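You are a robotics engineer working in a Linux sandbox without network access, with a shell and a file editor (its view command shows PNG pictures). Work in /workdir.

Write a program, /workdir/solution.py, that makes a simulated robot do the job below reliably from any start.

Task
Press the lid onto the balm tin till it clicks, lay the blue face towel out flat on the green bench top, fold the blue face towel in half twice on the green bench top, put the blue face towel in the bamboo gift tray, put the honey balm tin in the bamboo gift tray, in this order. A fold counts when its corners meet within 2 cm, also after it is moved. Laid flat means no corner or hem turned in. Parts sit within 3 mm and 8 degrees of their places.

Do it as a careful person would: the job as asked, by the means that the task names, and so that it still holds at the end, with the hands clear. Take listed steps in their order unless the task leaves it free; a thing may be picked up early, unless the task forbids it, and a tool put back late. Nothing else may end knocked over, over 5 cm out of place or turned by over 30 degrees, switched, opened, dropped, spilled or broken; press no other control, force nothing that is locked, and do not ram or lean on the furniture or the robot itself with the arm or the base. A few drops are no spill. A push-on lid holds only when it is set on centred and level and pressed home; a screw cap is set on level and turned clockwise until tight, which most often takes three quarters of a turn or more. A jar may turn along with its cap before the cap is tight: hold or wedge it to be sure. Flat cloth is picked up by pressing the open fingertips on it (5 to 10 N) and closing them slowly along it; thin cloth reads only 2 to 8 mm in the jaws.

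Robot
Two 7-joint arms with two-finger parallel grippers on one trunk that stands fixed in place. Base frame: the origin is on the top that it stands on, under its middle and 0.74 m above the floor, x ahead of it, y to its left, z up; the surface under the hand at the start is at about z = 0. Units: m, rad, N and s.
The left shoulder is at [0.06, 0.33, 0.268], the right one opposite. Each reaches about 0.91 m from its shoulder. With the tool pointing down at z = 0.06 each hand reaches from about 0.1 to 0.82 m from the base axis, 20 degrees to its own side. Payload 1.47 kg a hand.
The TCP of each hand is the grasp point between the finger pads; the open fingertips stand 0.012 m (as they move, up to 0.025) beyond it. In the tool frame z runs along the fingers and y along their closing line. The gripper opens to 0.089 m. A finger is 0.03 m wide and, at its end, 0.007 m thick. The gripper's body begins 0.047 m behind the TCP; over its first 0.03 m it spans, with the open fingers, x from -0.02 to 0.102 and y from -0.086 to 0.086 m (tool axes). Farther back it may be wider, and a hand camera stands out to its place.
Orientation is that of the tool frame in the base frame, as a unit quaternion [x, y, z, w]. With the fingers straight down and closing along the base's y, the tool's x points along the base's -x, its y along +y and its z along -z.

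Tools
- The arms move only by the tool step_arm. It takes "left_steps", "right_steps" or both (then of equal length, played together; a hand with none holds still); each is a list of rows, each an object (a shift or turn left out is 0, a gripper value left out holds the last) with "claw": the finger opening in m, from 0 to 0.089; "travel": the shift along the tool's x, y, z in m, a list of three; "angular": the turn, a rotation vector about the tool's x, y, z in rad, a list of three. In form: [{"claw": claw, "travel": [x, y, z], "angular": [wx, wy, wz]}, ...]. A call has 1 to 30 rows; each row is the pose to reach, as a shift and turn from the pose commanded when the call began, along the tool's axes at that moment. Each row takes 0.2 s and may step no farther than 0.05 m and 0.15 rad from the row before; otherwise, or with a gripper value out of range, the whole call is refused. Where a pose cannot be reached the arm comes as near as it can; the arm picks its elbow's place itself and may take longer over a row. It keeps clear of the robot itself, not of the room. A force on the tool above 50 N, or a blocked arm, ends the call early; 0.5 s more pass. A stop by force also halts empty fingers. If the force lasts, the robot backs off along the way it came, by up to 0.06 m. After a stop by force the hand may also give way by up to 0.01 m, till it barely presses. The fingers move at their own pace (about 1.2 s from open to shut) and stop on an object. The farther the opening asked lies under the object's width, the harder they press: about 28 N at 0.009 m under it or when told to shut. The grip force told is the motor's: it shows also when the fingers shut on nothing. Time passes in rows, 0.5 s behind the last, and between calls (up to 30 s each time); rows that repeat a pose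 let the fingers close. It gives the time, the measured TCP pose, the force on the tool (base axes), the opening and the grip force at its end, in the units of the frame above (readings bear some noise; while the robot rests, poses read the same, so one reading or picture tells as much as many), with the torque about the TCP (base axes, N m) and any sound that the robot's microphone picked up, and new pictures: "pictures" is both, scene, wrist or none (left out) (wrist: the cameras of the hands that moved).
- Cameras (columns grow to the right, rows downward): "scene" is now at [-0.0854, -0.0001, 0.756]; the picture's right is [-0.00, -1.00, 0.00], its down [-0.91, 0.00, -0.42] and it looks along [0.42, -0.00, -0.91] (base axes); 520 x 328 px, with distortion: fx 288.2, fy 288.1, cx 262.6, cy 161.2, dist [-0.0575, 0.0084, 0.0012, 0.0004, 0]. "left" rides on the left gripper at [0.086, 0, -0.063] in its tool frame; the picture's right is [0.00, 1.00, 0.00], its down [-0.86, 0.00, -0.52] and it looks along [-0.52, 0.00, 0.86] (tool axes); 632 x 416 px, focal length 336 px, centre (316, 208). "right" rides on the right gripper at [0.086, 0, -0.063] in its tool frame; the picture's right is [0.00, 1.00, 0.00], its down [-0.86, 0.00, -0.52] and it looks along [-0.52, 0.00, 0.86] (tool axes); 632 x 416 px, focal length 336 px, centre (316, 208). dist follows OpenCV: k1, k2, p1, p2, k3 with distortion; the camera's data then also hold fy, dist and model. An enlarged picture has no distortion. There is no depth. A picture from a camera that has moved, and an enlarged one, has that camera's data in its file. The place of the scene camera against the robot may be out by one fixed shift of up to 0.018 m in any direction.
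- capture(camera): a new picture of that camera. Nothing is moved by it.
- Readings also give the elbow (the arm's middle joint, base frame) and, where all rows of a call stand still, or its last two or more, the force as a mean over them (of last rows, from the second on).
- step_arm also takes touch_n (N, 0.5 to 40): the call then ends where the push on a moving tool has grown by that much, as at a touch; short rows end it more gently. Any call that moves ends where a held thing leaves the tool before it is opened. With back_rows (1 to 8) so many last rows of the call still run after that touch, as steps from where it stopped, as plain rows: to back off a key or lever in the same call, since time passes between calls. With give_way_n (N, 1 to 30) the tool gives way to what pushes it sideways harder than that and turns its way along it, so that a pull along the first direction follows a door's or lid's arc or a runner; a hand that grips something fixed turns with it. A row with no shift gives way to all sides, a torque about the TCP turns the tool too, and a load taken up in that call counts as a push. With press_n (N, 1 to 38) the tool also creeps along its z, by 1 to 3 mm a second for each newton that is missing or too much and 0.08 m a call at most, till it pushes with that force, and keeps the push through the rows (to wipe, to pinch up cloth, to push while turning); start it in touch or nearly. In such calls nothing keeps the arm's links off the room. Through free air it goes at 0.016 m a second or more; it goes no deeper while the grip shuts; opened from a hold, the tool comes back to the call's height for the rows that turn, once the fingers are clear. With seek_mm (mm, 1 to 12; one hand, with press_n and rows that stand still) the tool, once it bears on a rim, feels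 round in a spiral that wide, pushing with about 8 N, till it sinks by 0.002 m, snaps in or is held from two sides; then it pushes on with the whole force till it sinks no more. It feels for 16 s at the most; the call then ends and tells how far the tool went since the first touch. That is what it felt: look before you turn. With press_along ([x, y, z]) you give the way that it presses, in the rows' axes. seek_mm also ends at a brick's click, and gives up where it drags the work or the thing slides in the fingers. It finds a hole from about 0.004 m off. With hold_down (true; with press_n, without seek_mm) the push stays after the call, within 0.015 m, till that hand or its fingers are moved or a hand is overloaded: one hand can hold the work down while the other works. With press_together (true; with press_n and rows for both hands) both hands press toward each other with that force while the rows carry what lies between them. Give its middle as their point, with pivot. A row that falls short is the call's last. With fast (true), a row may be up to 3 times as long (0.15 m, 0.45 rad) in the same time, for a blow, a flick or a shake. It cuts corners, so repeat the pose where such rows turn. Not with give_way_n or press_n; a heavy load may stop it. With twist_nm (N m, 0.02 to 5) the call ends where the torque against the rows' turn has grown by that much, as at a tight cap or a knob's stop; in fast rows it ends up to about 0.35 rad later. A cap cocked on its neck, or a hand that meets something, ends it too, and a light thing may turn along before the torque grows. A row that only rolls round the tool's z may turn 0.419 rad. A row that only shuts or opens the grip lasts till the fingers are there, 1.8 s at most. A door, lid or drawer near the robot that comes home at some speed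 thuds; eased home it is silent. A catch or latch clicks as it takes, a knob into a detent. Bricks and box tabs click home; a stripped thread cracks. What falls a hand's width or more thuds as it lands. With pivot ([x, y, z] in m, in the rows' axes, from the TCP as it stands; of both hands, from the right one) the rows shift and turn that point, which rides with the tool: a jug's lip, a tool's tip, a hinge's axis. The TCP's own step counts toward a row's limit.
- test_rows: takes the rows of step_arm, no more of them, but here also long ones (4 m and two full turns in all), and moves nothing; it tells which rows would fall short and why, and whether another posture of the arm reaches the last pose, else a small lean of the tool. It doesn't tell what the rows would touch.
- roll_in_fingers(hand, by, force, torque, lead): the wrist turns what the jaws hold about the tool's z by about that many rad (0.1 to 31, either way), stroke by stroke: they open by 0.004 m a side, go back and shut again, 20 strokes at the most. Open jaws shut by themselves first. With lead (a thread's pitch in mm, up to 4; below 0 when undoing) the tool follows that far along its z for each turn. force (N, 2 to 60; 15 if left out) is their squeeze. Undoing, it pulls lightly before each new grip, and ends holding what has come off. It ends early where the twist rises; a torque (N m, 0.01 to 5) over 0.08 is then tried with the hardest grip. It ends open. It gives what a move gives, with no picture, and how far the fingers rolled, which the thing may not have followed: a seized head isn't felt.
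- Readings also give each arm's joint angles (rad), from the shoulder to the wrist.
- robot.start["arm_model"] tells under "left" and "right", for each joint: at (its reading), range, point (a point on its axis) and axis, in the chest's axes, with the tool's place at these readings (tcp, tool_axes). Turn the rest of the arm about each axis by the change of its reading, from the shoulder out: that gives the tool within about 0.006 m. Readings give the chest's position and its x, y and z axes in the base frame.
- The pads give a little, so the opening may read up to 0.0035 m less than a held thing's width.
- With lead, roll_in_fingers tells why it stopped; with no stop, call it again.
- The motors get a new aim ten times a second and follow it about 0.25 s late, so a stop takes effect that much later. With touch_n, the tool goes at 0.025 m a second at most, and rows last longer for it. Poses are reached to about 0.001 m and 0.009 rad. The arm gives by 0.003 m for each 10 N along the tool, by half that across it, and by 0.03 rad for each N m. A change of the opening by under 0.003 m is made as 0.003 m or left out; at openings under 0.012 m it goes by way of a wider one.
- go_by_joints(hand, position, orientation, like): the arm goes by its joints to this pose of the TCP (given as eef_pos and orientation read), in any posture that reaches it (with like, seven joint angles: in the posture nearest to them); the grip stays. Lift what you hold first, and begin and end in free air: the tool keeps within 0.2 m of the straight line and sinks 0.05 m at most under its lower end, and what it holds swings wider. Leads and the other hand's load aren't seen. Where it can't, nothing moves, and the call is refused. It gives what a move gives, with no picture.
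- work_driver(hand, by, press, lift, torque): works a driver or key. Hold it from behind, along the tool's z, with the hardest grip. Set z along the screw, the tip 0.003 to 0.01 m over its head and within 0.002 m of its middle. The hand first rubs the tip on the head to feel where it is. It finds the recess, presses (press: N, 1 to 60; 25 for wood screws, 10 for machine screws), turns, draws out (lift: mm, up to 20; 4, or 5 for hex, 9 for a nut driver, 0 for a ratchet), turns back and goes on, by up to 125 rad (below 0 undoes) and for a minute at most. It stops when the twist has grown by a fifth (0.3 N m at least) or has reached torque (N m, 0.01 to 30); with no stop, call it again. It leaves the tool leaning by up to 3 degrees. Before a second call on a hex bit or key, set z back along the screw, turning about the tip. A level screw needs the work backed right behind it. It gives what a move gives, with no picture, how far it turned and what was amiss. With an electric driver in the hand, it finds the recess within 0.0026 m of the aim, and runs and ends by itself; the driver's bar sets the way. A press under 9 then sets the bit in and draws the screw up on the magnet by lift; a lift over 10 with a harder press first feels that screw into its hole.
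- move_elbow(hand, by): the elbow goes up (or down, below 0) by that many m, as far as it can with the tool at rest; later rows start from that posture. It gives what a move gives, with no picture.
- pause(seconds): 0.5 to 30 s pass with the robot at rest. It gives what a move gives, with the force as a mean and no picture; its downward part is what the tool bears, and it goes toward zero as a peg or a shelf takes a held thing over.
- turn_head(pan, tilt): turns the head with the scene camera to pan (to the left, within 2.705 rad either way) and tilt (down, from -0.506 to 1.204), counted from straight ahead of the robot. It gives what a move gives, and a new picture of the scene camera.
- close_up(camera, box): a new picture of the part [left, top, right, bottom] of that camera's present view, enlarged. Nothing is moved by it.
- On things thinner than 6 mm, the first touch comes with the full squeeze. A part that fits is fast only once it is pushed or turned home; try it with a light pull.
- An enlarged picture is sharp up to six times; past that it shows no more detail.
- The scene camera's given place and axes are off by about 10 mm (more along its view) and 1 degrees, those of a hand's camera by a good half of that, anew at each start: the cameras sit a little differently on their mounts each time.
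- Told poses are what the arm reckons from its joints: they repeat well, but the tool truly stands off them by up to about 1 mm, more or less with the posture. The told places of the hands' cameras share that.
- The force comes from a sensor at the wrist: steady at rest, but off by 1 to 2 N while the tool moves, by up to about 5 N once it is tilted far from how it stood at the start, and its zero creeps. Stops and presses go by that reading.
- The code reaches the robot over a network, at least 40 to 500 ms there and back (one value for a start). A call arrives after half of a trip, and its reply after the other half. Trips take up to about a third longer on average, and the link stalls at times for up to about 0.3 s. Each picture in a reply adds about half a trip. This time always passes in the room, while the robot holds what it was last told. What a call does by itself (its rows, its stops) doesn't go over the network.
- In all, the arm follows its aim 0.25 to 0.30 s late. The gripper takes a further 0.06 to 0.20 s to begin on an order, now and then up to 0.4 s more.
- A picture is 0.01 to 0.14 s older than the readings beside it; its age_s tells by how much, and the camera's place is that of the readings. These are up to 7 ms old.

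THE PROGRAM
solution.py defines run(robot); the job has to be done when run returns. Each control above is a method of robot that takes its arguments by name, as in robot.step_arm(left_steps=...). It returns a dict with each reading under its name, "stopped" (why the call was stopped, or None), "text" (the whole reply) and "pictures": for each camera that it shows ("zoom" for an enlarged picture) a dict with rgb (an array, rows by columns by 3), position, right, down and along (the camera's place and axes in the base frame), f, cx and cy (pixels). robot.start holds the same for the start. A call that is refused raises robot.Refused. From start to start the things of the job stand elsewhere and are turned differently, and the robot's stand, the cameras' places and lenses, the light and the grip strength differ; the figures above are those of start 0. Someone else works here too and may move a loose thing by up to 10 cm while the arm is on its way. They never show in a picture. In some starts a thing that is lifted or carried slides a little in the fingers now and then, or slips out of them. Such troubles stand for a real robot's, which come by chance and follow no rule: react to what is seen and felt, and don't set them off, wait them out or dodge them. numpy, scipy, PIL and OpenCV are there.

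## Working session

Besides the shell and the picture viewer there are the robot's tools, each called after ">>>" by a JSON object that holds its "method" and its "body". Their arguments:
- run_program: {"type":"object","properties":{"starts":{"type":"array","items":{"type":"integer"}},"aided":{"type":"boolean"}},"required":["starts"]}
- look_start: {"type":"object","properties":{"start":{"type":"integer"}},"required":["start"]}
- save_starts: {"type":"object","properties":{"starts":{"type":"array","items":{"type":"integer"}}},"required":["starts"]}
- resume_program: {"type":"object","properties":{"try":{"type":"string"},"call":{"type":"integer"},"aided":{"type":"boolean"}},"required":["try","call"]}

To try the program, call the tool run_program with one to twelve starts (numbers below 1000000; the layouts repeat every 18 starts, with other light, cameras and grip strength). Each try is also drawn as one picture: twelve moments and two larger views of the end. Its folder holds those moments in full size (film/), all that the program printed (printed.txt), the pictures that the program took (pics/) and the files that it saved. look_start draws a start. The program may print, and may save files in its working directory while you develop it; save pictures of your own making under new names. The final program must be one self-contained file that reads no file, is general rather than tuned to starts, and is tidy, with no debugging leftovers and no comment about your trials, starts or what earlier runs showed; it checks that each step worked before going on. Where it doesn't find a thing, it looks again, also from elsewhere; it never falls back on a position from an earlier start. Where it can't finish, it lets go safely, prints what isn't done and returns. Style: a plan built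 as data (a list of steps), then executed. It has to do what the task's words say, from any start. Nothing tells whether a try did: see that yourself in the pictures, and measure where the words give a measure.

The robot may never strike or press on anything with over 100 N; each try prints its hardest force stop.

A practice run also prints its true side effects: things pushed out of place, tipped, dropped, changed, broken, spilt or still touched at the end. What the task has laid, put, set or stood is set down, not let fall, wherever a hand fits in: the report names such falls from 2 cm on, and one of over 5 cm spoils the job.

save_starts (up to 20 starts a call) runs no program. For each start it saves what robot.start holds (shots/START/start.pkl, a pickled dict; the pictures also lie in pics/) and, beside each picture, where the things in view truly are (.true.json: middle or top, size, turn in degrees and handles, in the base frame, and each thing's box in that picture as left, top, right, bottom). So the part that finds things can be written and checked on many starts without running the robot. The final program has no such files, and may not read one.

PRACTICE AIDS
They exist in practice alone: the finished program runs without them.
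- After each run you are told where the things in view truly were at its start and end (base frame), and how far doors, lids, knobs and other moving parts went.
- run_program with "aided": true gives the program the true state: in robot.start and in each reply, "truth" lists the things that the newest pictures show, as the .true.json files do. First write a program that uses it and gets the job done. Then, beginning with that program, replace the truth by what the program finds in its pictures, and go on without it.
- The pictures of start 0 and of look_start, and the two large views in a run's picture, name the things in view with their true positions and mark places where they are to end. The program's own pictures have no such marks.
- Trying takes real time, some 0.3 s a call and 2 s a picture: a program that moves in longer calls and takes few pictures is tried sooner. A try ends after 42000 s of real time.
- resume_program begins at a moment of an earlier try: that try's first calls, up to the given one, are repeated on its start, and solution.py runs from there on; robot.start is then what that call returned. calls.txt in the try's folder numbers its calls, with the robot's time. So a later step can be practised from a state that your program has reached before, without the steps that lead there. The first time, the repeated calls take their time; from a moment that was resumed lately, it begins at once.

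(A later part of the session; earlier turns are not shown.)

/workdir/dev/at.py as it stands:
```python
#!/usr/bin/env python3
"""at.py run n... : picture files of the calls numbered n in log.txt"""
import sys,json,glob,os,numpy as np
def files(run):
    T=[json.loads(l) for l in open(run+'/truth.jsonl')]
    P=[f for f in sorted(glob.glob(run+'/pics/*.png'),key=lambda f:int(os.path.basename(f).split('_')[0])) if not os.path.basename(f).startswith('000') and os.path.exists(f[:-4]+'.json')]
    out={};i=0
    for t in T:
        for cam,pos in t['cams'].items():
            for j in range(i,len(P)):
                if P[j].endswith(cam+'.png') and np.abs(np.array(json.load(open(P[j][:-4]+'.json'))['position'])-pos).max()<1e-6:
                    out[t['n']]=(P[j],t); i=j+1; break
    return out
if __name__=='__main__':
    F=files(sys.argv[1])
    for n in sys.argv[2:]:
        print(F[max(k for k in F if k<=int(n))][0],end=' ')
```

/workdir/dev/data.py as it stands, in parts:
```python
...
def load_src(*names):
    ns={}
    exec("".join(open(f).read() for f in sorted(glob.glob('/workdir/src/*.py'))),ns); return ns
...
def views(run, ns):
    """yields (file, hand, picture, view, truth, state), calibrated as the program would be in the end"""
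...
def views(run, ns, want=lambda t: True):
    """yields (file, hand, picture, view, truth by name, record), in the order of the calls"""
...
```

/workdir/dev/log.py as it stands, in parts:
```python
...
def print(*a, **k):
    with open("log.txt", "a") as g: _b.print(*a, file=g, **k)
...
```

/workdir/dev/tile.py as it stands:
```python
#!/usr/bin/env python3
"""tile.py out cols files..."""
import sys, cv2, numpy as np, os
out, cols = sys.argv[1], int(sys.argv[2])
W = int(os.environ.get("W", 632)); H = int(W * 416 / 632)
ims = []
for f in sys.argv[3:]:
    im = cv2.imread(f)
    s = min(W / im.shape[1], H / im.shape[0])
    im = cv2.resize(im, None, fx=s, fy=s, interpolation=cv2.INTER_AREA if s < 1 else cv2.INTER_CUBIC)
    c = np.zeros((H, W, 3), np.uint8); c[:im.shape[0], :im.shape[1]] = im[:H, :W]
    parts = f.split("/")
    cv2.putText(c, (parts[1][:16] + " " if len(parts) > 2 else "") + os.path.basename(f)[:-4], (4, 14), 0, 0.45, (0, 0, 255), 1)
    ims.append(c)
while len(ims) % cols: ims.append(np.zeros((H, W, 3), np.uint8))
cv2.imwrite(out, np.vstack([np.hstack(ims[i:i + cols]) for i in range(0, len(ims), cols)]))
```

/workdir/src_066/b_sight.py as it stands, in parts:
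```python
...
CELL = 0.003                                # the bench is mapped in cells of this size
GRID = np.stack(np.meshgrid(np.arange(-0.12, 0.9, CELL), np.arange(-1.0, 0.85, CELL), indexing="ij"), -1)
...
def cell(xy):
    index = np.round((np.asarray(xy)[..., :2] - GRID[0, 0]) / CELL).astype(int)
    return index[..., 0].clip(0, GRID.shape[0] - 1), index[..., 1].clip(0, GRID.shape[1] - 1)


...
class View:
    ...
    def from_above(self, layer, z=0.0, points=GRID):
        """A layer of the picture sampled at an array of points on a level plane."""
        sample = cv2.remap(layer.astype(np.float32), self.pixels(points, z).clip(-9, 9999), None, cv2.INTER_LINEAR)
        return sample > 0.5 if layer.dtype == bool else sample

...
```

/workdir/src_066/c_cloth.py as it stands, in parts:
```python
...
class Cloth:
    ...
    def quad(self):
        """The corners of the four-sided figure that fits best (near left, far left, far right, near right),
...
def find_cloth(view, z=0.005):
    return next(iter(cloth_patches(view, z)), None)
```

```bash
cd /workdir && W=900 python3 dev/tile.py v/a.png 2 $(python3 dev/at.py runs/066_start192 204 212 214 220)
```

```text
(no output)
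```

View /workdir/v/a.png

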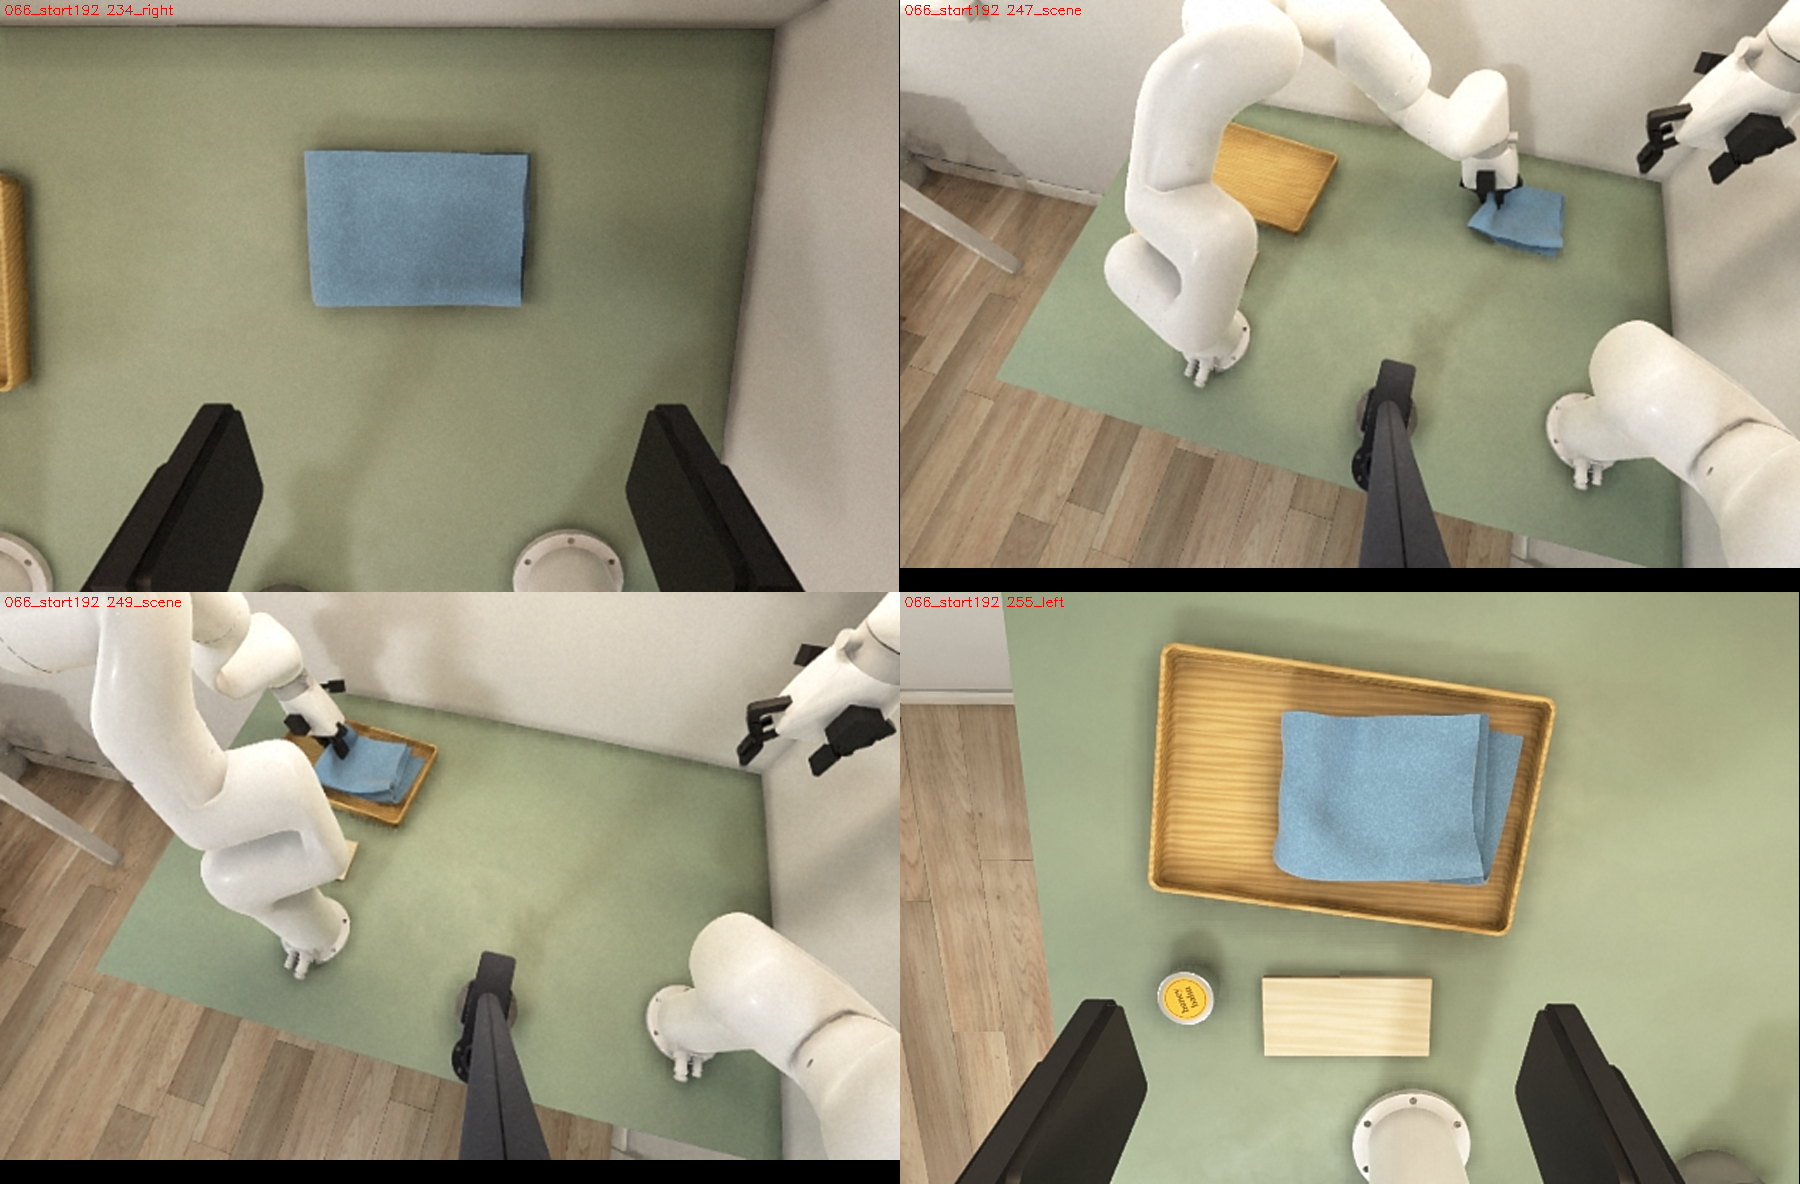

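```bash
cd /workdir && cat > dev/t_step.py <<'EOF'
import sys,re; sys.path.insert(0,'/workdir/dev')
from data import *
ns=load_src(); globals().update({k:v for k,v in ns.items() if not k.startswith('__')})
np.set_printoptions(precision=0,suppress=True,linewidth=200)
rows=[]
for run in sys.argv[1:]:
    txt=open(run+'/log.txt').read().split('\n'); N={}
    for i,l in enumerate(txt):
        m=re.match(r'\[(\d+)\].* (packed|lies_in 4) (\w+)',l)
        if m:
            s=int(re.search(r'max h (\d+)',txt[i+1])[1])
            if s<80: N[int(m[1])]=(m[2],m[3],s)
    for f,h,p,v,T,t in views(run,ns,lambda t:t['n'] in N):
        kind,verdict,s=N[t['n']]
        c=find_cloth(v,0.018 if kind=='packed' else 0.014); quad,mis=c.quad()
        sides=np.linalg.norm(np.roll(quad,-1,0)-quad,axis=1)
        inside = cv2.fillPoly(np.zeros(GRID.shape[:2], np.uint8), [np.stack(cell(c.points)[::-1], 1).astype(np.int32)], 1)
        d = CELL * cv2.distanceTransform(inside, cv2.DIST_L2, 5)
        e=v.from_above(v.edges,c.z)
        deep=np.sort(d[e>0.05])[::-1]
        rows.append((kind,s,'%-36s %s %-5s true %2d misfit %2.0f sides %s deep4 %2.0f deep8 %2.0f deep16 %2.0f'%(f[5:],kind[:4],verdict,s,1000*mis,1000*sides,1000*deep[3],1000*deep[7],1000*deep[15])))
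for r in sorted(rows): print(r[2])
EOF
python3 dev/t_step.py runs/065_* runs/066_*
```

```text
065_start171/pics/334_right.png      lies True  true  5 misfit  6 sides [153. 207. 144. 204.] deep4  9 deep8  7 deep16  6
065_start171/pics/360_right.png      lies False true  6 misfit  7 sides [149. 188. 145. 198.] deep4  9 deep8  9 deep16  9
065_start174/pics/237_right.png      lies False true  6 misfit  7 sides [144. 183. 150. 200.] deep4  7 deep8  6 deep16  6
066_start184/pics/221_right.png      lies True  true  6 misfit  4 sides [152. 204. 148. 205.] deep4  6 deep8  6 deep16  6
066_start197/pics/221_right.png      lies True  true  6 misfit  5 sides [153. 206. 147. 206.] deep4  9 deep8  8 deep16  6
065_start169/pics/207_right.png      lies False true  7 misfit  5 sides [146. 188. 148. 200.] deep4 11 deep8  9 deep16  9
066_start186/pics/255_right.png      lies True  true  7 misfit  5 sides [148. 208. 143. 205.] deep4  7 deep8  6 deep16  6
065_start170/pics/335_right.png      lies True  true  8 misfit  4 sides [143. 212. 145. 208.] deep4 12 deep8 12 deep16  9
065_start174/pics/213_right.png      lies True  true  8 misfit  4 sides [148. 210. 147. 210.] deep4  9 deep8  9 deep16  9
065_start178/pics/227_right.png      lies True  true  8 misfit  4 sides [148. 213. 145. 205.] deep4 15 deep8 13 deep16 12
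065_start178/pics/422_right.png      lies True  true  8 misfit  4 sides [148. 212. 147. 208.] deep4 12 deep8 12 deep16 12
065_start168/pics/240_right.png      lies True  true  9 misfit  5 sides [150. 212. 149. 204.] deep4 12 deep8 12 deep16 10
065_start169/pics/178_right.png      lies True  true  9 misfit  2 sides [149. 209. 148. 203.] deep4 10 deep8  9 deep16  9
065_start176/pics/411_right.png      lies False true  9 misfit  8 sides [144. 183. 152. 201.] deep4  9 deep8  9 deep16  9
066_start192/pics/234_right.png      lies True  true  9 misfit  5 sides [151. 213. 145. 210.] deep4  9 deep8  9 deep16  9
066_start194/pics/183_right.png      lies True  true  9 misfit  5 sides [152. 210. 148. 208.] deep4  9 deep8  9 deep16  6
065_start176/pics/187_right.png      lies True  true 10 misfit  3 sides [146. 215. 146. 205.] deep4 15 deep8 15 deep16 12
065_start176/pics/390_right.png      lies True  true 10 misfit  5 sides [148. 207. 150. 211.] deep4  9 deep8  9 deep16  9
065_start162/pics/268_right.png      lies True  true 11 misfit  8 sides [151. 211. 148. 202.] deep4 15 deep8 15 deep16 12
065_start169/pics/411_right.png      lies True  true 11 misfit  3 sides [150. 216. 145. 206.] deep4 15 deep8 15 deep16 13
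066_start181/pics/305_right.png      lies True  true 11 misfit  4 sides [150. 207. 146. 208.] deep4  9 deep8  9 deep16  8
066_start192/pics/400_right.png      lies True  true 11 misfit  6 sides [151. 207. 145. 210.] deep4 12 deep8  9 deep16  9
065_start165/pics/217_right.png      lies True  true 12 misfit  7 sides [151. 216. 148. 206.] deep4 15 deep8 13 deep16 12
066_start188/pics/367_right.png      lies True  true 12 misfit  6 sides [149. 206. 147. 203.] deep4 15 deep8 15 deep16 13
065_start169/pics/435_right.png      lies False true 13 misfit  7 sides [146. 188. 151. 201.] deep4 15 deep8 15 deep16 13
065_start173/pics/186_right.png      lies True  true 13 misfit  9 sides [149. 216. 149. 206.] deep4 15 deep8 13 deep16 12
065_start174/pics/424_right.png      lies True  true 13 misfit  5 sides [146. 217. 148. 205.] deep4 16 deep8 15 deep16 15
065_start177/pics/187_right.png      lies True  true 13 misfit  4 sides [149. 207. 152. 203.] deep4 12 deep8 12 deep16  9
065_start162/pics/400_right.png      lies True  true 14 misfit  5 sides [145. 218. 147. 203.] deep4 15 deep8 15 deep16 13
065_start176/pics/212_right.png      lies False true 14 misfit  7 sides [145. 190. 147. 200.] deep4 21 deep8 20 deep16 18
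065_start178/pics/255_right.png      lies False true 14 misfit  8 sides [145. 191. 153. 199.] deep4 21 deep8 21 deep16 18
066_start182/pics/206_right.png      lies True  true 14 misfit  5 sides [153. 211. 146. 205.] deep4 15 deep8 15 deep16 15
065_start178/pics/450_right.png      lies False true 15 misfit  5 sides [144. 195. 147. 190.] deep4 21 deep8 20 deep16 18
066_start193/pics/178_right.png      lies True  true 15 misfit  5 sides [150. 211. 151. 206.] deep4 13 deep8 12 deep16 12
065_start162/pics/294_right.png      lies False true 16 misfit  9 sides [147. 185. 149. 198.] deep4 18 deep8 17 deep16 15
065_start171/pics/175_right.png      lies True  true 16 misfit  9 sides [149. 212. 149. 203.] deep4 15 deep8 15 deep16 12
066_start191/pics/339_right.png      lies True  true 17 misfit  6 sides [148. 207. 156. 203.] deep4 12 deep8 12 deep16  9
066_start196/pics/221_right.png      lies True  true 17 misfit  5 sides [146. 210. 152. 205.] deep4 15 deep8 15 deep16 12
065_start171/pics/201_right.png      lies False true 19 misfit 10 sides [146. 190. 149. 190.] deep4 18 deep8 16 deep16  7
066_start190/pics/228_right.png      lies True  true 24 misfit  6 sides [151. 209. 159. 204.] deep4 12 deep8 12 deep16  9
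066_start192/pics/258_right.png      lies False true 47 misfit 20 sides [146. 226. 150. 202.] deep4 45 deep8 43 deep16 37
066_start181/pics/323_left.png       pack True  true  4 misfit  4 sides [147. 181. 146. 198.] deep4  3 deep8  3 deep16  3
066_start186/pics/276_left.png       pack True  true  5 misfit  9 sides [146. 173. 146. 201.] deep4  6 deep8  6 deep16  3
066_start186/pics/296_left.png       pack True  true  5 misfit  9 sides [146. 173. 147. 201.] deep4  3 deep8  3 deep16  3
066_start197/pics/240_left.png       pack True  true  5 misfit  7 sides [150. 191. 147. 203.] deep4  3 deep8  3 deep16  3
065_start171/pics/354_left.png       pack False true  6 misfit  7 sides [150. 186. 143. 201.] deep4  6 deep8  3 deep16  3
065_start174/pics/234_left.png       pack False true  6 misfit  7 sides [146. 178. 150. 205.] deep4  6 deep8  6 deep16  6
066_start184/pics/241_left.png       pack True  true  6 misfit  7 sides [150. 188. 149. 203.] deep4  6 deep8  3 deep16  3
065_start169/pics/203_left.png       pack False true  7 misfit  5 sides [147. 184. 147. 201.] deep4  8 deep8  6 deep16  4
065_start176/pics/408_left.png       pack False true  9 misfit  8 sides [146. 171. 153. 205.] deep4  4 deep8  3 deep16  3
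066_start182/pics/225_left.png       pack True  true 10 misfit  6 sides [152. 193. 148. 201.] deep4  9 deep8  9 deep16  6
066_start194/pics/205_left.png       pack True  true 10 misfit  4 sides [150. 194. 149. 206.] deep4  3 deep8  3 deep16  3
065_start177/pics/210_left.png       pack True  true 11 misfit  3 sides [148. 195. 151. 197.] deep4  9 deep8  6 deep16  6
066_start192/pics/418_left.png       pack True  true 11 misfit  6 sides [147. 189. 147. 200.] deep4  9 deep8  9 deep16  6
065_start165/pics/236_left.png       pack True  true 12 misfit  8 sides [151. 190. 149. 205.] deep4  6 deep8  6 deep16  3
066_start188/pics/393_left.png       pack True  true 12 misfit  9 sides [145. 176. 153. 200.] deep4 11 deep8 10 deep16  9
066_start193/pics/199_left.png       pack True  true 12 misfit  4 sides [147. 192. 150. 201.] deep4  9 deep8  9 deep16  8
065_start168/pics/263_left.png       pack True  true 13 misfit  4 sides [147. 197. 149. 201.] deep4  6 deep8  6 deep16  3
065_start169/pics/432_left.png       pack False true 13 misfit  7 sides [146. 186. 150. 201.] deep4 15 deep8 12 deep16 12
066_start191/pics/357_left.png       pack True  true 13 misfit  5 sides [145. 194. 153. 196.] deep4  9 deep8  9 deep16  6
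065_start170/pics/371_left.png       pack True  true 14 misfit  5 sides [143. 198. 147. 201.] deep4 12 deep8 12 deep16  9
065_start173/pics/205_left.png       pack True  true 14 misfit 10 sides [148. 202. 149. 201.] deep4  8 deep8  3 deep16  3
065_start176/pics/209_left.png       pack False true 14 misfit  7 sides [146. 183. 147. 201.] deep4 15 deep8 13 deep16 12
065_start178/pics/249_left.png       pack False true 14 misfit  8 sides [146. 186. 153. 200.] deep4 12 deep8 12 deep16 10
066_start196/pics/243_left.png       pack True  true 14 misfit  5 sides [144. 190. 152. 204.] deep4 11 deep8  9 deep16  9
065_start174/pics/450_left.png       pack True  true 15 misfit  6 sides [144. 198. 148. 201.] deep4 13 deep8 12 deep16 12
065_start178/pics/447_left.png       pack False true 15 misfit  6 sides [143. 189. 147. 190.] deep4 13 deep8 12 deep16 10
065_start162/pics/291_left.png       pack False true 16 misfit  9 sides [147. 182. 149. 197.] deep4 15 deep8 15 deep16 13
065_start162/pics/420_left.png       pack True  true 19 misfit  7 sides [141. 199. 149. 193.] deep4 15 deep8 15 deep16 13
065_start171/pics/197_left.png       pack False true 19 misfit 10 sides [147. 189. 148. 192.] deep4 15 deep8 13 deep16  3
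066_start190/pics/251_left.png       pack True  true 23 misfit  6 sides [149. 195. 153. 200.] deep4  9 deep8  8 deep16  6
066_start192/pics/255_left.png       pack False true 47 misfit 19 sides [144. 212. 150. 198.] deep4 37 deep8 35 deep16 29
```

```bash
cd /workdir && f() { grep "lies_in 1" runs/066_start$1/log.txt | sed -E 's/^\[([0-9]+)\].*/\1/' | head -$2; }; W=470 python3 dev/tile.py v/a.png 4 $(python3 dev/at.py runs/066_start181 $(f 181 6)) $(python3 dev/at.py runs/066_start188 $(f 188 6)) $(python3 dev/at.py runs/066_start191 $(f 191 3)) $(python3 dev/at.py runs/066_start192 $(f 192 2| tail -1)); grep -h "grips\|   hem \|lies1\|releasing" runs/066_start181/log.txt | grep -v "OWN rel" | cut -c1-210 | head -40
```

```text
   grips {'right': ([0.333, -0.311, 0.0, 0.155, 0.0, 0.0], 0.08)}
   grips {'left': ([0.337, -0.083, 0.0, -1.796, -0.0, -0.0], 0.08)}
[92] t=181.2 real=514 releasing | l [ 0.535  0.105  0.015 -1.577  0.001  0.004] F[-0.1, -1.4, 0.8] w=0.0053 g=27.7 | r [ 0.535 -0.359  0.014  1.571 -0.001 -0.001] F[-0.3, 1.0, 0.0] w=0.0067 g=19.7
   OWN lies1 [[0.363, -0.057, 0.007], [0.573, 0.114, 0.009], [0.439, -0.221, 0.003], [0.527, -0.387, 0.021]] open 0.42 top 0.042 max h 503 3d 503
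   hem [0.578 0.113] [ 0.441 -0.22 ] 0.359 edge 0.013
   hem [ 0.365 -0.057] [ 0.528 -0.399] 0.379 edge 0.029
   grips {'left': ([0.384, -0.065, 0.0, -1.129, 0.07, 0.051], 0.038), 'right': ([0.541, -0.369, 0.0, 2.013, -0.0, 0.0], 0.065)}
[110] t=219.5 real=668 releasing | l [ 0.562  0.057  0.019 -1.568  0.004 -0.001] F[-0.5, -0.7, 0.6] w=0.0048 g=17.1 | r [ 0.561 -0.309  0.018  1.571  0.006  0.006] F[-0.6, 0.2, -0.5] w=0.0036 g=28.0
   OWN lies1 [[0.595, 0.075, 0.009], [0.298, 0.069, 0.005], [0.321, -0.243, 0.014], [0.613, -0.249, 0.009]] open 0.89 top 0.02 max h 448 3d 448
   hem [0.598 0.077] [ 0.313 -0.292] 0.467 edge 0.010
   hem [0.598 0.077] [ 0.617 -0.293] 0.370 edge 0.027
   hem [0.301 0.069] [ 0.313 -0.292] 0.362 edge 0.026
   grips {'left': ([0.584, 0.056, 0.0, -1.522, -0.087, -0.005], 0.038), 'right': ([0.601, -0.274, 0.0, 1.62, -0.087, 0.001], 0.038)}
[127] t=259.9 real=832 releasing | l [ 0.563  0.04   0.019 -1.571  0.004 -0.001] F[-0.2, -0.6, 0.0] w=0.0032 g=27.9 | r [ 0.56  -0.293  0.018  1.571 -0.003 -0.003] F[-0.5, 0.3, -0.3] w=0.0076 g=18.6
   OWN lies1 [[0.594, 0.043, 0.008], [0.297, 0.044, 0.005], [0.307, -0.273, 0.015], [0.602, -0.286, 0.011]] open 0.9 top 0.02 max h 449 3d 449
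   hem [0.597 0.045] [ 0.606 -0.325] 0.370 edge 0.035
   hem [0.299 0.045] [ 0.301 -0.322] 0.367 edge 0.024
   grips {'left': ([0.582, 0.025, 0.0, -1.551, -0.087, -0.001], 0.038), 'right': ([0.59, -0.305, 0.0, 1.591, -0.087, 0.003], 0.038)}
[144] t=300.0 real=1005 releasing | l [ 0.56   0.043  0.017 -1.568 -0.003 -0.003] F[-0.3, -0.8, 0.2] w=0.0048 g=4.1 | r [ 0.561 -0.295  0.018  1.571  0.001  0.004] F[-0.7, 1.2, 0.1] w=0.0067 g=22.6
   OWN lies1 [[0.59, 0.045, 0.008], [0.293, 0.043, 0.005], [0.307, -0.262, 0.013], [0.596, -0.256, 0.011]] open 0.86 top 0.019 max h 426 3d 426
   hem [0.593 0.047] [ 0.301 -0.316] 0.466 edge 0.010
   hem [0.593 0.047] [ 0.608 -0.306] 0.353 edge 0.026
   hem [0.296 0.044] [ 0.301 -0.316] 0.361 edge 0.026
   hem [0.296 0.044] [ 0.608 -0.306] 0.469 edge 0.010
   grips {'left': ([0.305, 0.023, 0.0, -1.541, 0.087, 0.0], 0.038), 'right': ([0.315, -0.296, 0.0, 1.601, 0.087, 0.004], 0.038)}
[163] t=337.9 real=1144 releasing | l [ 0.56   0.033  0.017 -1.577 -0.001 -0.001] F[-0.7, 0.1, 0.0] w=0.0032 g=28.1 | r [ 0.561 -0.288  0.019  1.577  0.001 -0.001] F[-1.4, 0.4, 2.8] w=0.0103 g=25.6
   OWN lies1 [[0.292, 0.05, 0.004], [0.589, 0.049, 0.003], [0.603, -0.257, 0.003], [0.354, -0.284, 0.003]] open 0.85 top 0.029 max h 437 3d 437
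   hem [0.591 0.051] [ 0.308 -0.301] 0.452 edge 0.010
   hem [0.591 0.051] [ 0.603 -0.303] 0.354 edge 0.032
   hem [0.293 0.053] [ 0.308 -0.301] 0.354 edge 0.023
   grips {'left': ([0.575, 0.031, 0.0, -1.542, -0.087, 0.006], 0.038), 'right': ([0.589, -0.289, 0.0, 1.6, -0.087, 0.007], 0.038)}
[180] t=379.0 real=1291 releasing | l [ 0.56   0.04   0.017 -1.565  0.    -0.003] F[-0.6, -0.9, 0.2] w=0.0043 g=27.7 | r [ 0.56  -0.293  0.019  1.565  0.007  0.001] F[-0.6, 0.7, 0.0] w=0.0043 g=27.5
   OWN lies1 [[0.294, 0.07, 0.004], [0.587, 0.06, 0.003], [0.579, -0.265, 0.003], [0.324, -0.32, 0.017]] open 0.9 top 0.022 max h 462 3d 462
   grips {'right': ([0.318, 0.045, 0.0, -0.887, 0.0, -0.0], 0.08)}
   grips {'left': ([0.404, -0.025, 0.0, -1.485, 0.0, -0.0], 0.08)}
[211] t=450.2 real=1549 releasing | l [ 0.536  0.105  0.016 -1.577  0.004  0.001] F[-0.2, -0.5, -0.2] w=0.0076 g=25.5 | r [ 0.535 -0.36   0.014  1.571 -0.003 -0.003] F[-0.4, 0.3, -0.1] w=0.006 g=8.6
   OWN lies1 [[0.574, -0.381, 0.008], [0.344, -0.21, 0.003], [0.568, 0.135, 0.019], [0.345, -0.042, 0.003]] open 0.58 top 0.023 max h 516 3d 516
   hem [0.574 0.143] [ 0.343 -0.21 ] 0.422 edge 0.047
   hem [ 0.346 -0.041] [ 0.578 -0.384] 0.414 edge 0.011
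   grips {'left': ([0.562, 0.111, 0.0, -2.15, -0.0, -0.0], 0.065), 'right': ([0.362, -0.202, 0.0, 0.992, 0.072, -0.048], 0.038)}
```

View /workdir/v/a.png

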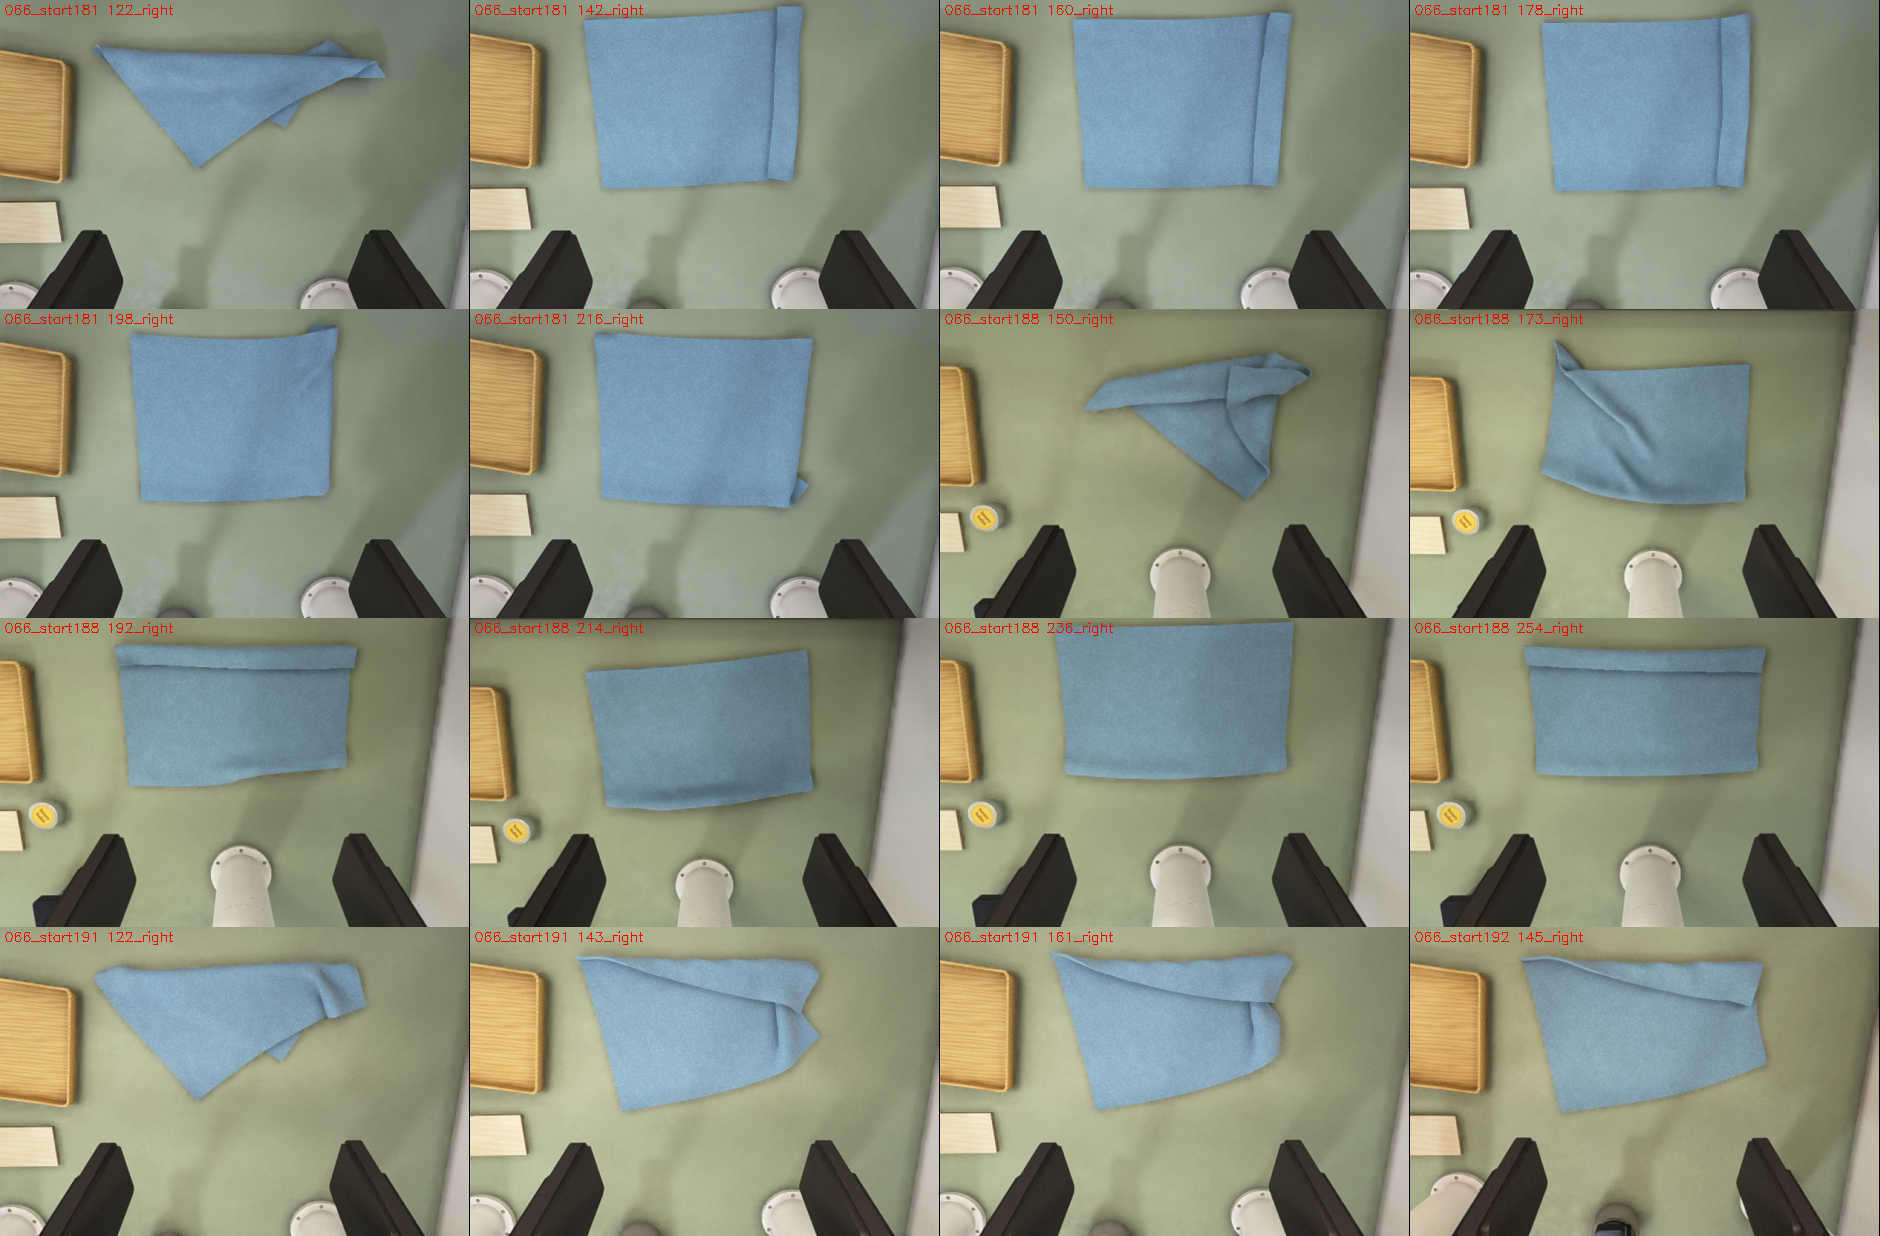

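```bash
cd /workdir && for r in 182 188 190; do echo == $r; awk '/^stand/{f=1} /^set the tin out/{f=0} f' runs/066_start$r/log.txt | cut -c1-200 | grep -v go_by; done; head -c 900 runs/066_start190/state.jsonl; echo; sed -n 30,60p runs/066_start190/calls.txt | cut -c1-200
```

```text
== 182
stand the tin on the bench
[15] t=33.5 real=36 sight tin [0.233 0.344 0.031] [ 0.007 -0.002]
      honey balm tin [0.235, 0.341, 0.022] tilt 0
[30] t=69.1 real=78 sight tin [0.296 0.512 0.022] [0.02  0.024]
      honey balm tin [0.297, 0.512, 0.013] tilt 0
set the lid on the tin
[32] t=73.0 real=82 sight lid [0.197 0.455 0.015] [0.011 0.005]
      balm tin lid [0.195, 0.453, 0.006] tilt 0
  trouble: the left hand holds neither tin nor lid
[42] t=91.9 real=104 sight lid [0.244 0.445 0.015] [ 0.013 -0.001]
      balm tin lid [0.242, 0.443, 0.006] tilt 0
[44] t=95.7 real=107 sight tin [0.296 0.512 0.022] [0.01  0.014]
      honey balm tin [0.297, 0.512, 0.013] tilt 0
set the lid on the tin
[46] t=99.5 real=111 sight lid [0.244 0.445 0.015] [ 0.015 -0.004]
      balm tin lid [0.242, 0.443, 0.006] tilt 0
  trouble: nothing bore the thing that was set down
[68] t=149.8 real=174 sight lid [0.299 0.511 0.032] [0.016 0.019]
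      balm tin lid [0.297, 0.511, 0.024] tilt 0
press the lid till it clicks
[70] t=153.6 real=178 sight lid [0.299 0.512 0.033] [0.027 0.   ]
      balm tin lid [0.297, 0.511, 0.024] tilt 0
   [75] step_arm  ['heard: snap']
[78] t=170.4 real=198 sight lid [0.3   0.513 0.032] [ 0.032 -0.009]
      balm tin lid [0.297, 0.512, 0.022] tilt 0
== 188
stand the tin on the bench
[19] t=33.4 real=35 sight tin [0.192 0.185 0.029] [-0.006 -0.013]
      honey balm tin [0.194, 0.184, 0.022] tilt 0
[34] t=59.0 real=64 sight tin [0.194 0.048 0.021] [ 0.006 -0.021]
      honey balm tin [0.195, 0.047, 0.013] tilt 0
set the lid on the tin
[37] t=67.7 real=73 sight lid [-0.006  0.208  0.012] [0.003 0.003]
      balm tin lid [-0.006, 0.209, 0.006] tilt 0
  trouble: the left hand holds neither tin nor lid
[47] t=81.3 real=88 sight lid [-0.047  0.253  0.012] [ 0.004 -0.001]
      balm tin lid [-0.047, 0.253, 0.006] tilt 0
[50] t=90.0 real=96 sight tin [0.194 0.048 0.02 ] [-0.009 -0.002]
      honey balm tin [0.195, 0.047, 0.013] tilt 0
set the lid on the tin
[53] t=98.1 real=104 sight lid [-0.048  0.253  0.013] [-0.009 -0.006]
      balm tin lid [-0.047, 0.253, 0.006] tilt 0
[72] t=135.8 real=155 sight lid [0.197 0.046 0.03 ] [ 0.016 -0.011]
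      balm tin lid [0.196, 0.048, 0.024] tilt 0
press the lid till it clicks
[74] t=138.4 real=158 sight lid [0.197 0.047 0.031] [ 0.046 -0.004]
      balm tin lid [0.196, 0.048, 0.024] tilt 0
   [79] step_arm  ['heard: snap']
[82] t=151.2 real=174 sight lid [0.198 0.046 0.03 ] [ 0.049 -0.003]
      balm tin lid [0.197, 0.048, 0.022] tilt 0
== 190
stand the tin on the bench
[14] t=34.9 real=35 sight tin [0.298 0.304 0.024] [-0.022  0.309]
      honey balm tin [0.298, 0.31, 0.021] tilt 22
[30] t=70.1 real=75 sight tin [0.277 0.572 0.016] [-0.  0.]
      honey balm tin [0.276, 0.569, 0.013] tilt 0
set the lid on the tin
[32] t=73.8 real=79 sight lid [0.169 0.5   0.009] [-0.003 -0.007]
      balm tin lid [0.165, 0.496, 0.006] tilt 0
  trouble: the left hand holds neither tin nor lid
[41] t=91.2 real=95 sight lid [0.156 0.422 0.009] [0.007 0.018]
      balm tin lid [0.154, 0.418, 0.006] tilt 0
[43] t=94.8 real=99 sight tin [0.277 0.572 0.017] [0.009 0.007]
      honey balm tin [0.276, 0.569, 0.013] tilt 0
set the lid on the tin
[45] t=98.5 real=102 sight lid [0.156 0.422 0.008] [0.012 0.016]
      balm tin lid [0.154, 0.418, 0.006] tilt 0
[63] t=139.0 real=153 sight lid [0.277 0.575 0.026] [-0.002 -0.007]
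      balm tin lid [0.276, 0.569, 0.024] tilt 0
press the lid till it clicks
[65] t=142.7 real=157 sight lid [0.274 0.576 0.027] [-0.008  0.011]
      balm tin lid [0.276, 0.569, 0.024] tilt 0
   [70] step_arm  ['heard: snap']
[73] t=158.7 real=177 sight lid [0.272 0.574 0.025] [0.002 0.027]
      balm tin lid [0.276, 0.569, 0.022] tilt 0
{"n": 0, "name": "start", "opts": {}, "rows": 0, "stopped": null, "state": {"clock": 0.0, "left_eef_pos": [0.1279, 0.7249, 0.2737], "left_orientation": [0.0, 1.0, 0.0, -0.001], "left_wrist_force": [0.0, 0.0, 0.0], "left_ft_torque": [0.0, 0.0, 0.0], "left_width": 0.0889, "left_gripper_force": 0.0, "left_joint angles": [-1.375, -0.257, -0.023, 2.176, -0.007, 1.222, 1.747], "left_elbow": [0.0539, 0.307, 0.565], "right_eef_pos": [0.463, 0.02, 0.2563], "right_orientation": [0.001, 1.0, 0.001, 0.0], "right_wrist_force": [0.0, 0.0, 0.0], "right_ft_torque": [0.0, 0.0, 0.0], "right_width": 0.0889, "right_gripper_force": 0.0, "right_joint angles": [0.539, 0.199, 0.194, 1.717, -0.04, 1.227, -2.396], "right_elbow": [0.1479, -0.265, 0.5449]}}
{"n": 1, "name": "step_arm", "opts": {}, "rows": 26, "stopped": null, "state": {"clock": 6.1, "left_eef_pos": [0.3597, 0.4599, 0.2751], "left_orientation": [0.9
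30 70.5 s capture
31 73.8 s step_arm
32 74.3 s capture
33 77.1 s step_arm
34 79.1 s step_arm
35 81.0 s step_arm
36 82.6 s step_arm
37 84.6 s step_arm
38 87.5 s step_arm
39 87.9 s capture
40 91.2 s step_arm
41 91.6 s capture
42 94.8 s step_arm
43 95.3 s capture
44 98.5 s step_arm
45 99.0 s capture
46 101.0 s step_arm
47 103.1 s step_arm
48 104.9 s step_arm
49 107.7 s step_arm
50 110.7 s step_arm
51 112.3 s step_arm
52 114.1 s step_arm
53 116.5 s step_arm
54 118.4 s step_arm
55 120.0 s step_arm
56 123.4 s step_arm
57 125.5 s step_arm
58 128.1 s step_arm
59 130.7 s step_arm
60 132.5 s step_arm
```

```bash
cd /workdir && cat > dev/st.py <<'EOF'
import sys,json,numpy as np
np.set_printoptions(precision=4,suppress=True,linewidth=200)
run,h,lo,hi=sys.argv[1],sys.argv[2],int(sys.argv[3]),int(sys.argv[4])
for l in open(run+'/state.jsonl'):
    t=json.loads(l); s=t['state']
    if lo<=t['n']<=hi and h+'_eef_pos' in s: print(t['n'],t['name'],t['opts'],t['rows'],s['clock'],s[h+'_eef_pos'],s[h+'_wrist_force'],s[h+'_width'],s[h+'_gripper_force'],(t['stopped'] or '')[:90])
EOF
python3 dev/st.py runs/066_start182 left 52 68; echo; python3 dev/st.py runs/066_start186 left 240 262;  awk '/^put the tin/{f=1} f' runs/066_start186/log.txt | cut -c1-160 | grep -v go_by | head -30; cat runs/066_start186/printed.txt | tail
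```

```text
52 step_arm {} 1 115.4 [0.3025, 0.1069, 0.028] [-0.2, -0.1, 0.3] 0.0759 0.0 
53 step_arm {} 1 116.9 [0.3025, 0.1069, 0.028] [-0.3, -0.2, 0.3] 0.0801 0.2 
54 step_arm {} 6 119.2 [0.3028, 0.1068, 0.0243] [0.0, 0.0, 0.2] 0.0801 0.2 
55 step_arm {} 1 121.0 [0.3029, 0.1067, 0.0244] [-0.2, -0.2, 0.5] 0.0531 24.2 
56 step_arm {} 1 122.9 [0.3029, 0.1066, 0.0244] [-0.1, -0.1, 0.0] 0.0795 0.1 
57 step_arm {} 12 126.5 [0.3029, 0.1078, 0.0235] [-0.2, -0.2, 0.2] 0.0795 0.0 
58 step_arm {} 1 128.6 [0.3028, 0.1078, 0.0234] [-0.1, -0.1, 0.6] 0.0531 24.0 
59 step_arm {} 21 133.9 [0.2962, 0.5118, 0.0563] [-0.4, -0.3, 0.0] 0.0531 24.2 
60 step_arm {'touch_n': 2} 9 136.8 [0.2965, 0.5118, 0.0343] [-0.2, -0.2, 0.3] 0.0531 24.1 
61 step_arm {'touch_n': 2} 2 138.2 [0.2962, 0.5123, 0.0338] [-0.2, -0.4, 1.8] 0.0531 23.6 stopped in row 2 (left hand): the force on the tool changed by as much as was asked; the c
62 step_arm {} 1 139.9 [0.2962, 0.5113, 0.0338] [0.1, -0.1, 0.2] 0.0735 0.0 
63 step_arm {} 3 141.5 [0.2965, 0.511, 0.1444] [0.2, 0.0, 0.5] 0.0735 0.0 
64 step_arm {} 1 143.2 [0.2967, 0.5112, 0.1444] [-0.1, -0.1, 0.1] 0.0885 0.1 
65 step_arm {} 9 146.1 [0.3893, 0.2967, 0.2233] [-0.1, -0.3, 0.1] 0.0885 0.0 
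67 step_arm {} 9 149.8 [0.3004, 0.5111, 0.1453] [-0.1, -0.1, -0.1] 0.0885 0.1 

240 step_arm {} 15 489.7 [0.4129, 0.0955, 0.3709] [0.7, 0.1, 0.9] 0.0888 0.1 
242 step_arm {} 9 492.7 [0.4131, 0.0966, 0.372] [0.7, 0.1, 0.7] 0.0888 0.1 
244 step_arm {} 9 495.7 [0.3198, 0.1543, 0.1408] [0.2, -0.1, 0.6] 0.0888 0.1 
246 step_arm {} 3 497.8 [0.3188, 0.154, 0.0599] [-0.2, -0.3, 0.0] 0.0739 0.0 
247 go_by_joints {'hand': 'left', 'position': [0.3188, 0.154, 0.059899999999999995], 'like': [-0.6485516488601096, -0.6134233498182168, 1.3642609650193251, 2.729631665147394, 0.9165007259150177, 0.7975317593901348, -0.5118187090878306], 'orientation': [0.9755201620913531, -0.21989183981567395, -0.0019990167255970357, 0.0019990167255970357]} 0 499.0 [0.3186, 0.1535, 0.0602] [-0.2, 0.1, 0.7] 0.0739 0.0 
248 step_arm {'touch_n': 3} 7 501.2 [0.3197, 0.1548, 0.0332] [-0.3, -0.2, 0.3] 0.0739 0.1 
249 step_arm {} 1 503.0 [0.3197, 0.155, 0.0333] [-0.2, 0.2, 1.0] 0.0545 25.8 
250 step_arm {} 14 506.5 [0.3266, 0.22, 0.0534] [-0.5, 0.2, 1.1] 0.0257 2.0 stopped in row 14 (left hand): the held thing left the tool; the commanded pose is now the
251 step_arm {'touch_n': 2} 6 507.5 [0.327, 0.2196, 0.0533] [-0.4, 0.1, 0.1] 0.0305 0.0 stopped in row 1 (left hand): the force on the tool changed by as much as was asked; the c
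252 step_arm {} 1 508.8 [0.327, 0.2195, 0.0533] [-0.3, 0.2, 0.4] 0.0504 0.1 
253 step_arm {} 3 510.2 [0.3261, 0.2203, 0.145] [0.1, 0.0, 0.3] 0.0504 0.0 
254 step_arm {} 1 511.8 [0.3262, 0.2203, 0.1448] [-0.1, -0.2, 0.0] 0.0888 0.0 
255 step_arm {} 15 515.5 [0.3888, 0.2969, 0.2245] [-0.3, 0.2, 0.2] 0.0888 0.1 
257 step_arm {} 9 518.6 [0.3271, 0.2143, 0.1398] [-0.2, 0.0, 0.3] 0.0888 0.1 
259 step_arm {} 15 522.9 [0.413, 0.096, 0.3711] [0.6, 0.4, 1.2] 0.0888 0.1 
261 step_arm {} 9 525.9 [0.4129, 0.096, 0.3709] [0.3, 0.4, 0.7] 0.0888 0.1 
put the tin in the tray
[245] t=495.7 real=1459 sight lid [0.32  0.154 0.03 ] [0.011 0.009]
      balm tin lid [0.32, 0.154, 0.022] tilt 0
   [250] step_arm stopped in row 14 (left hand): the held thing left the tool; the commanded pose is now the measured one []
  trouble: stopped in row 14 (left hand): the held thing left the tool; the commanded pose is now the measured one
[258] t=518.6 real=1483 sight lid [0.329 0.215 0.031] [-0.004  0.01 ]
      balm tin lid [0.329, 0.216, 0.022] tilt 0
[260] t=522.9 real=1487 packed True
   OWN packed [[0.536, -0.029, 0.021], [0.531, -0.029, 0.029], [0.533, -0.027, 0.008], [0.533, -0.03, 0.015]] open 0.24 top 0.047 max h 5 3d 21
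put the tin in the tray
[264] t=530.1 real=1494 sight lid [0.33  0.215 0.031] [0.017 0.004]
      balm tin lid [0.329, 0.216, 0.022] tilt 0
[274] t=550.6 real=1523 sight lid [0.481 0.215 0.036] [-0.005 -0.012]
      balm tin lid [0.48, 0.216, 0.027] tilt 0
take the hands clear
   OWN end [[0.536, -0.029, 0.021], [0.531, -0.029, 0.029], [0.533, -0.027, 0.008], [0.533, -0.03, 0.015]] open 0.24 top 0.047 max h 5 3d 21
UNDONE [] real 1526
undone 0 spread 5/21 alarms [(250, 'stopped in row 14 (left hand): the held thing left the tool; the commanded pose is now the', [])] real 1526
```

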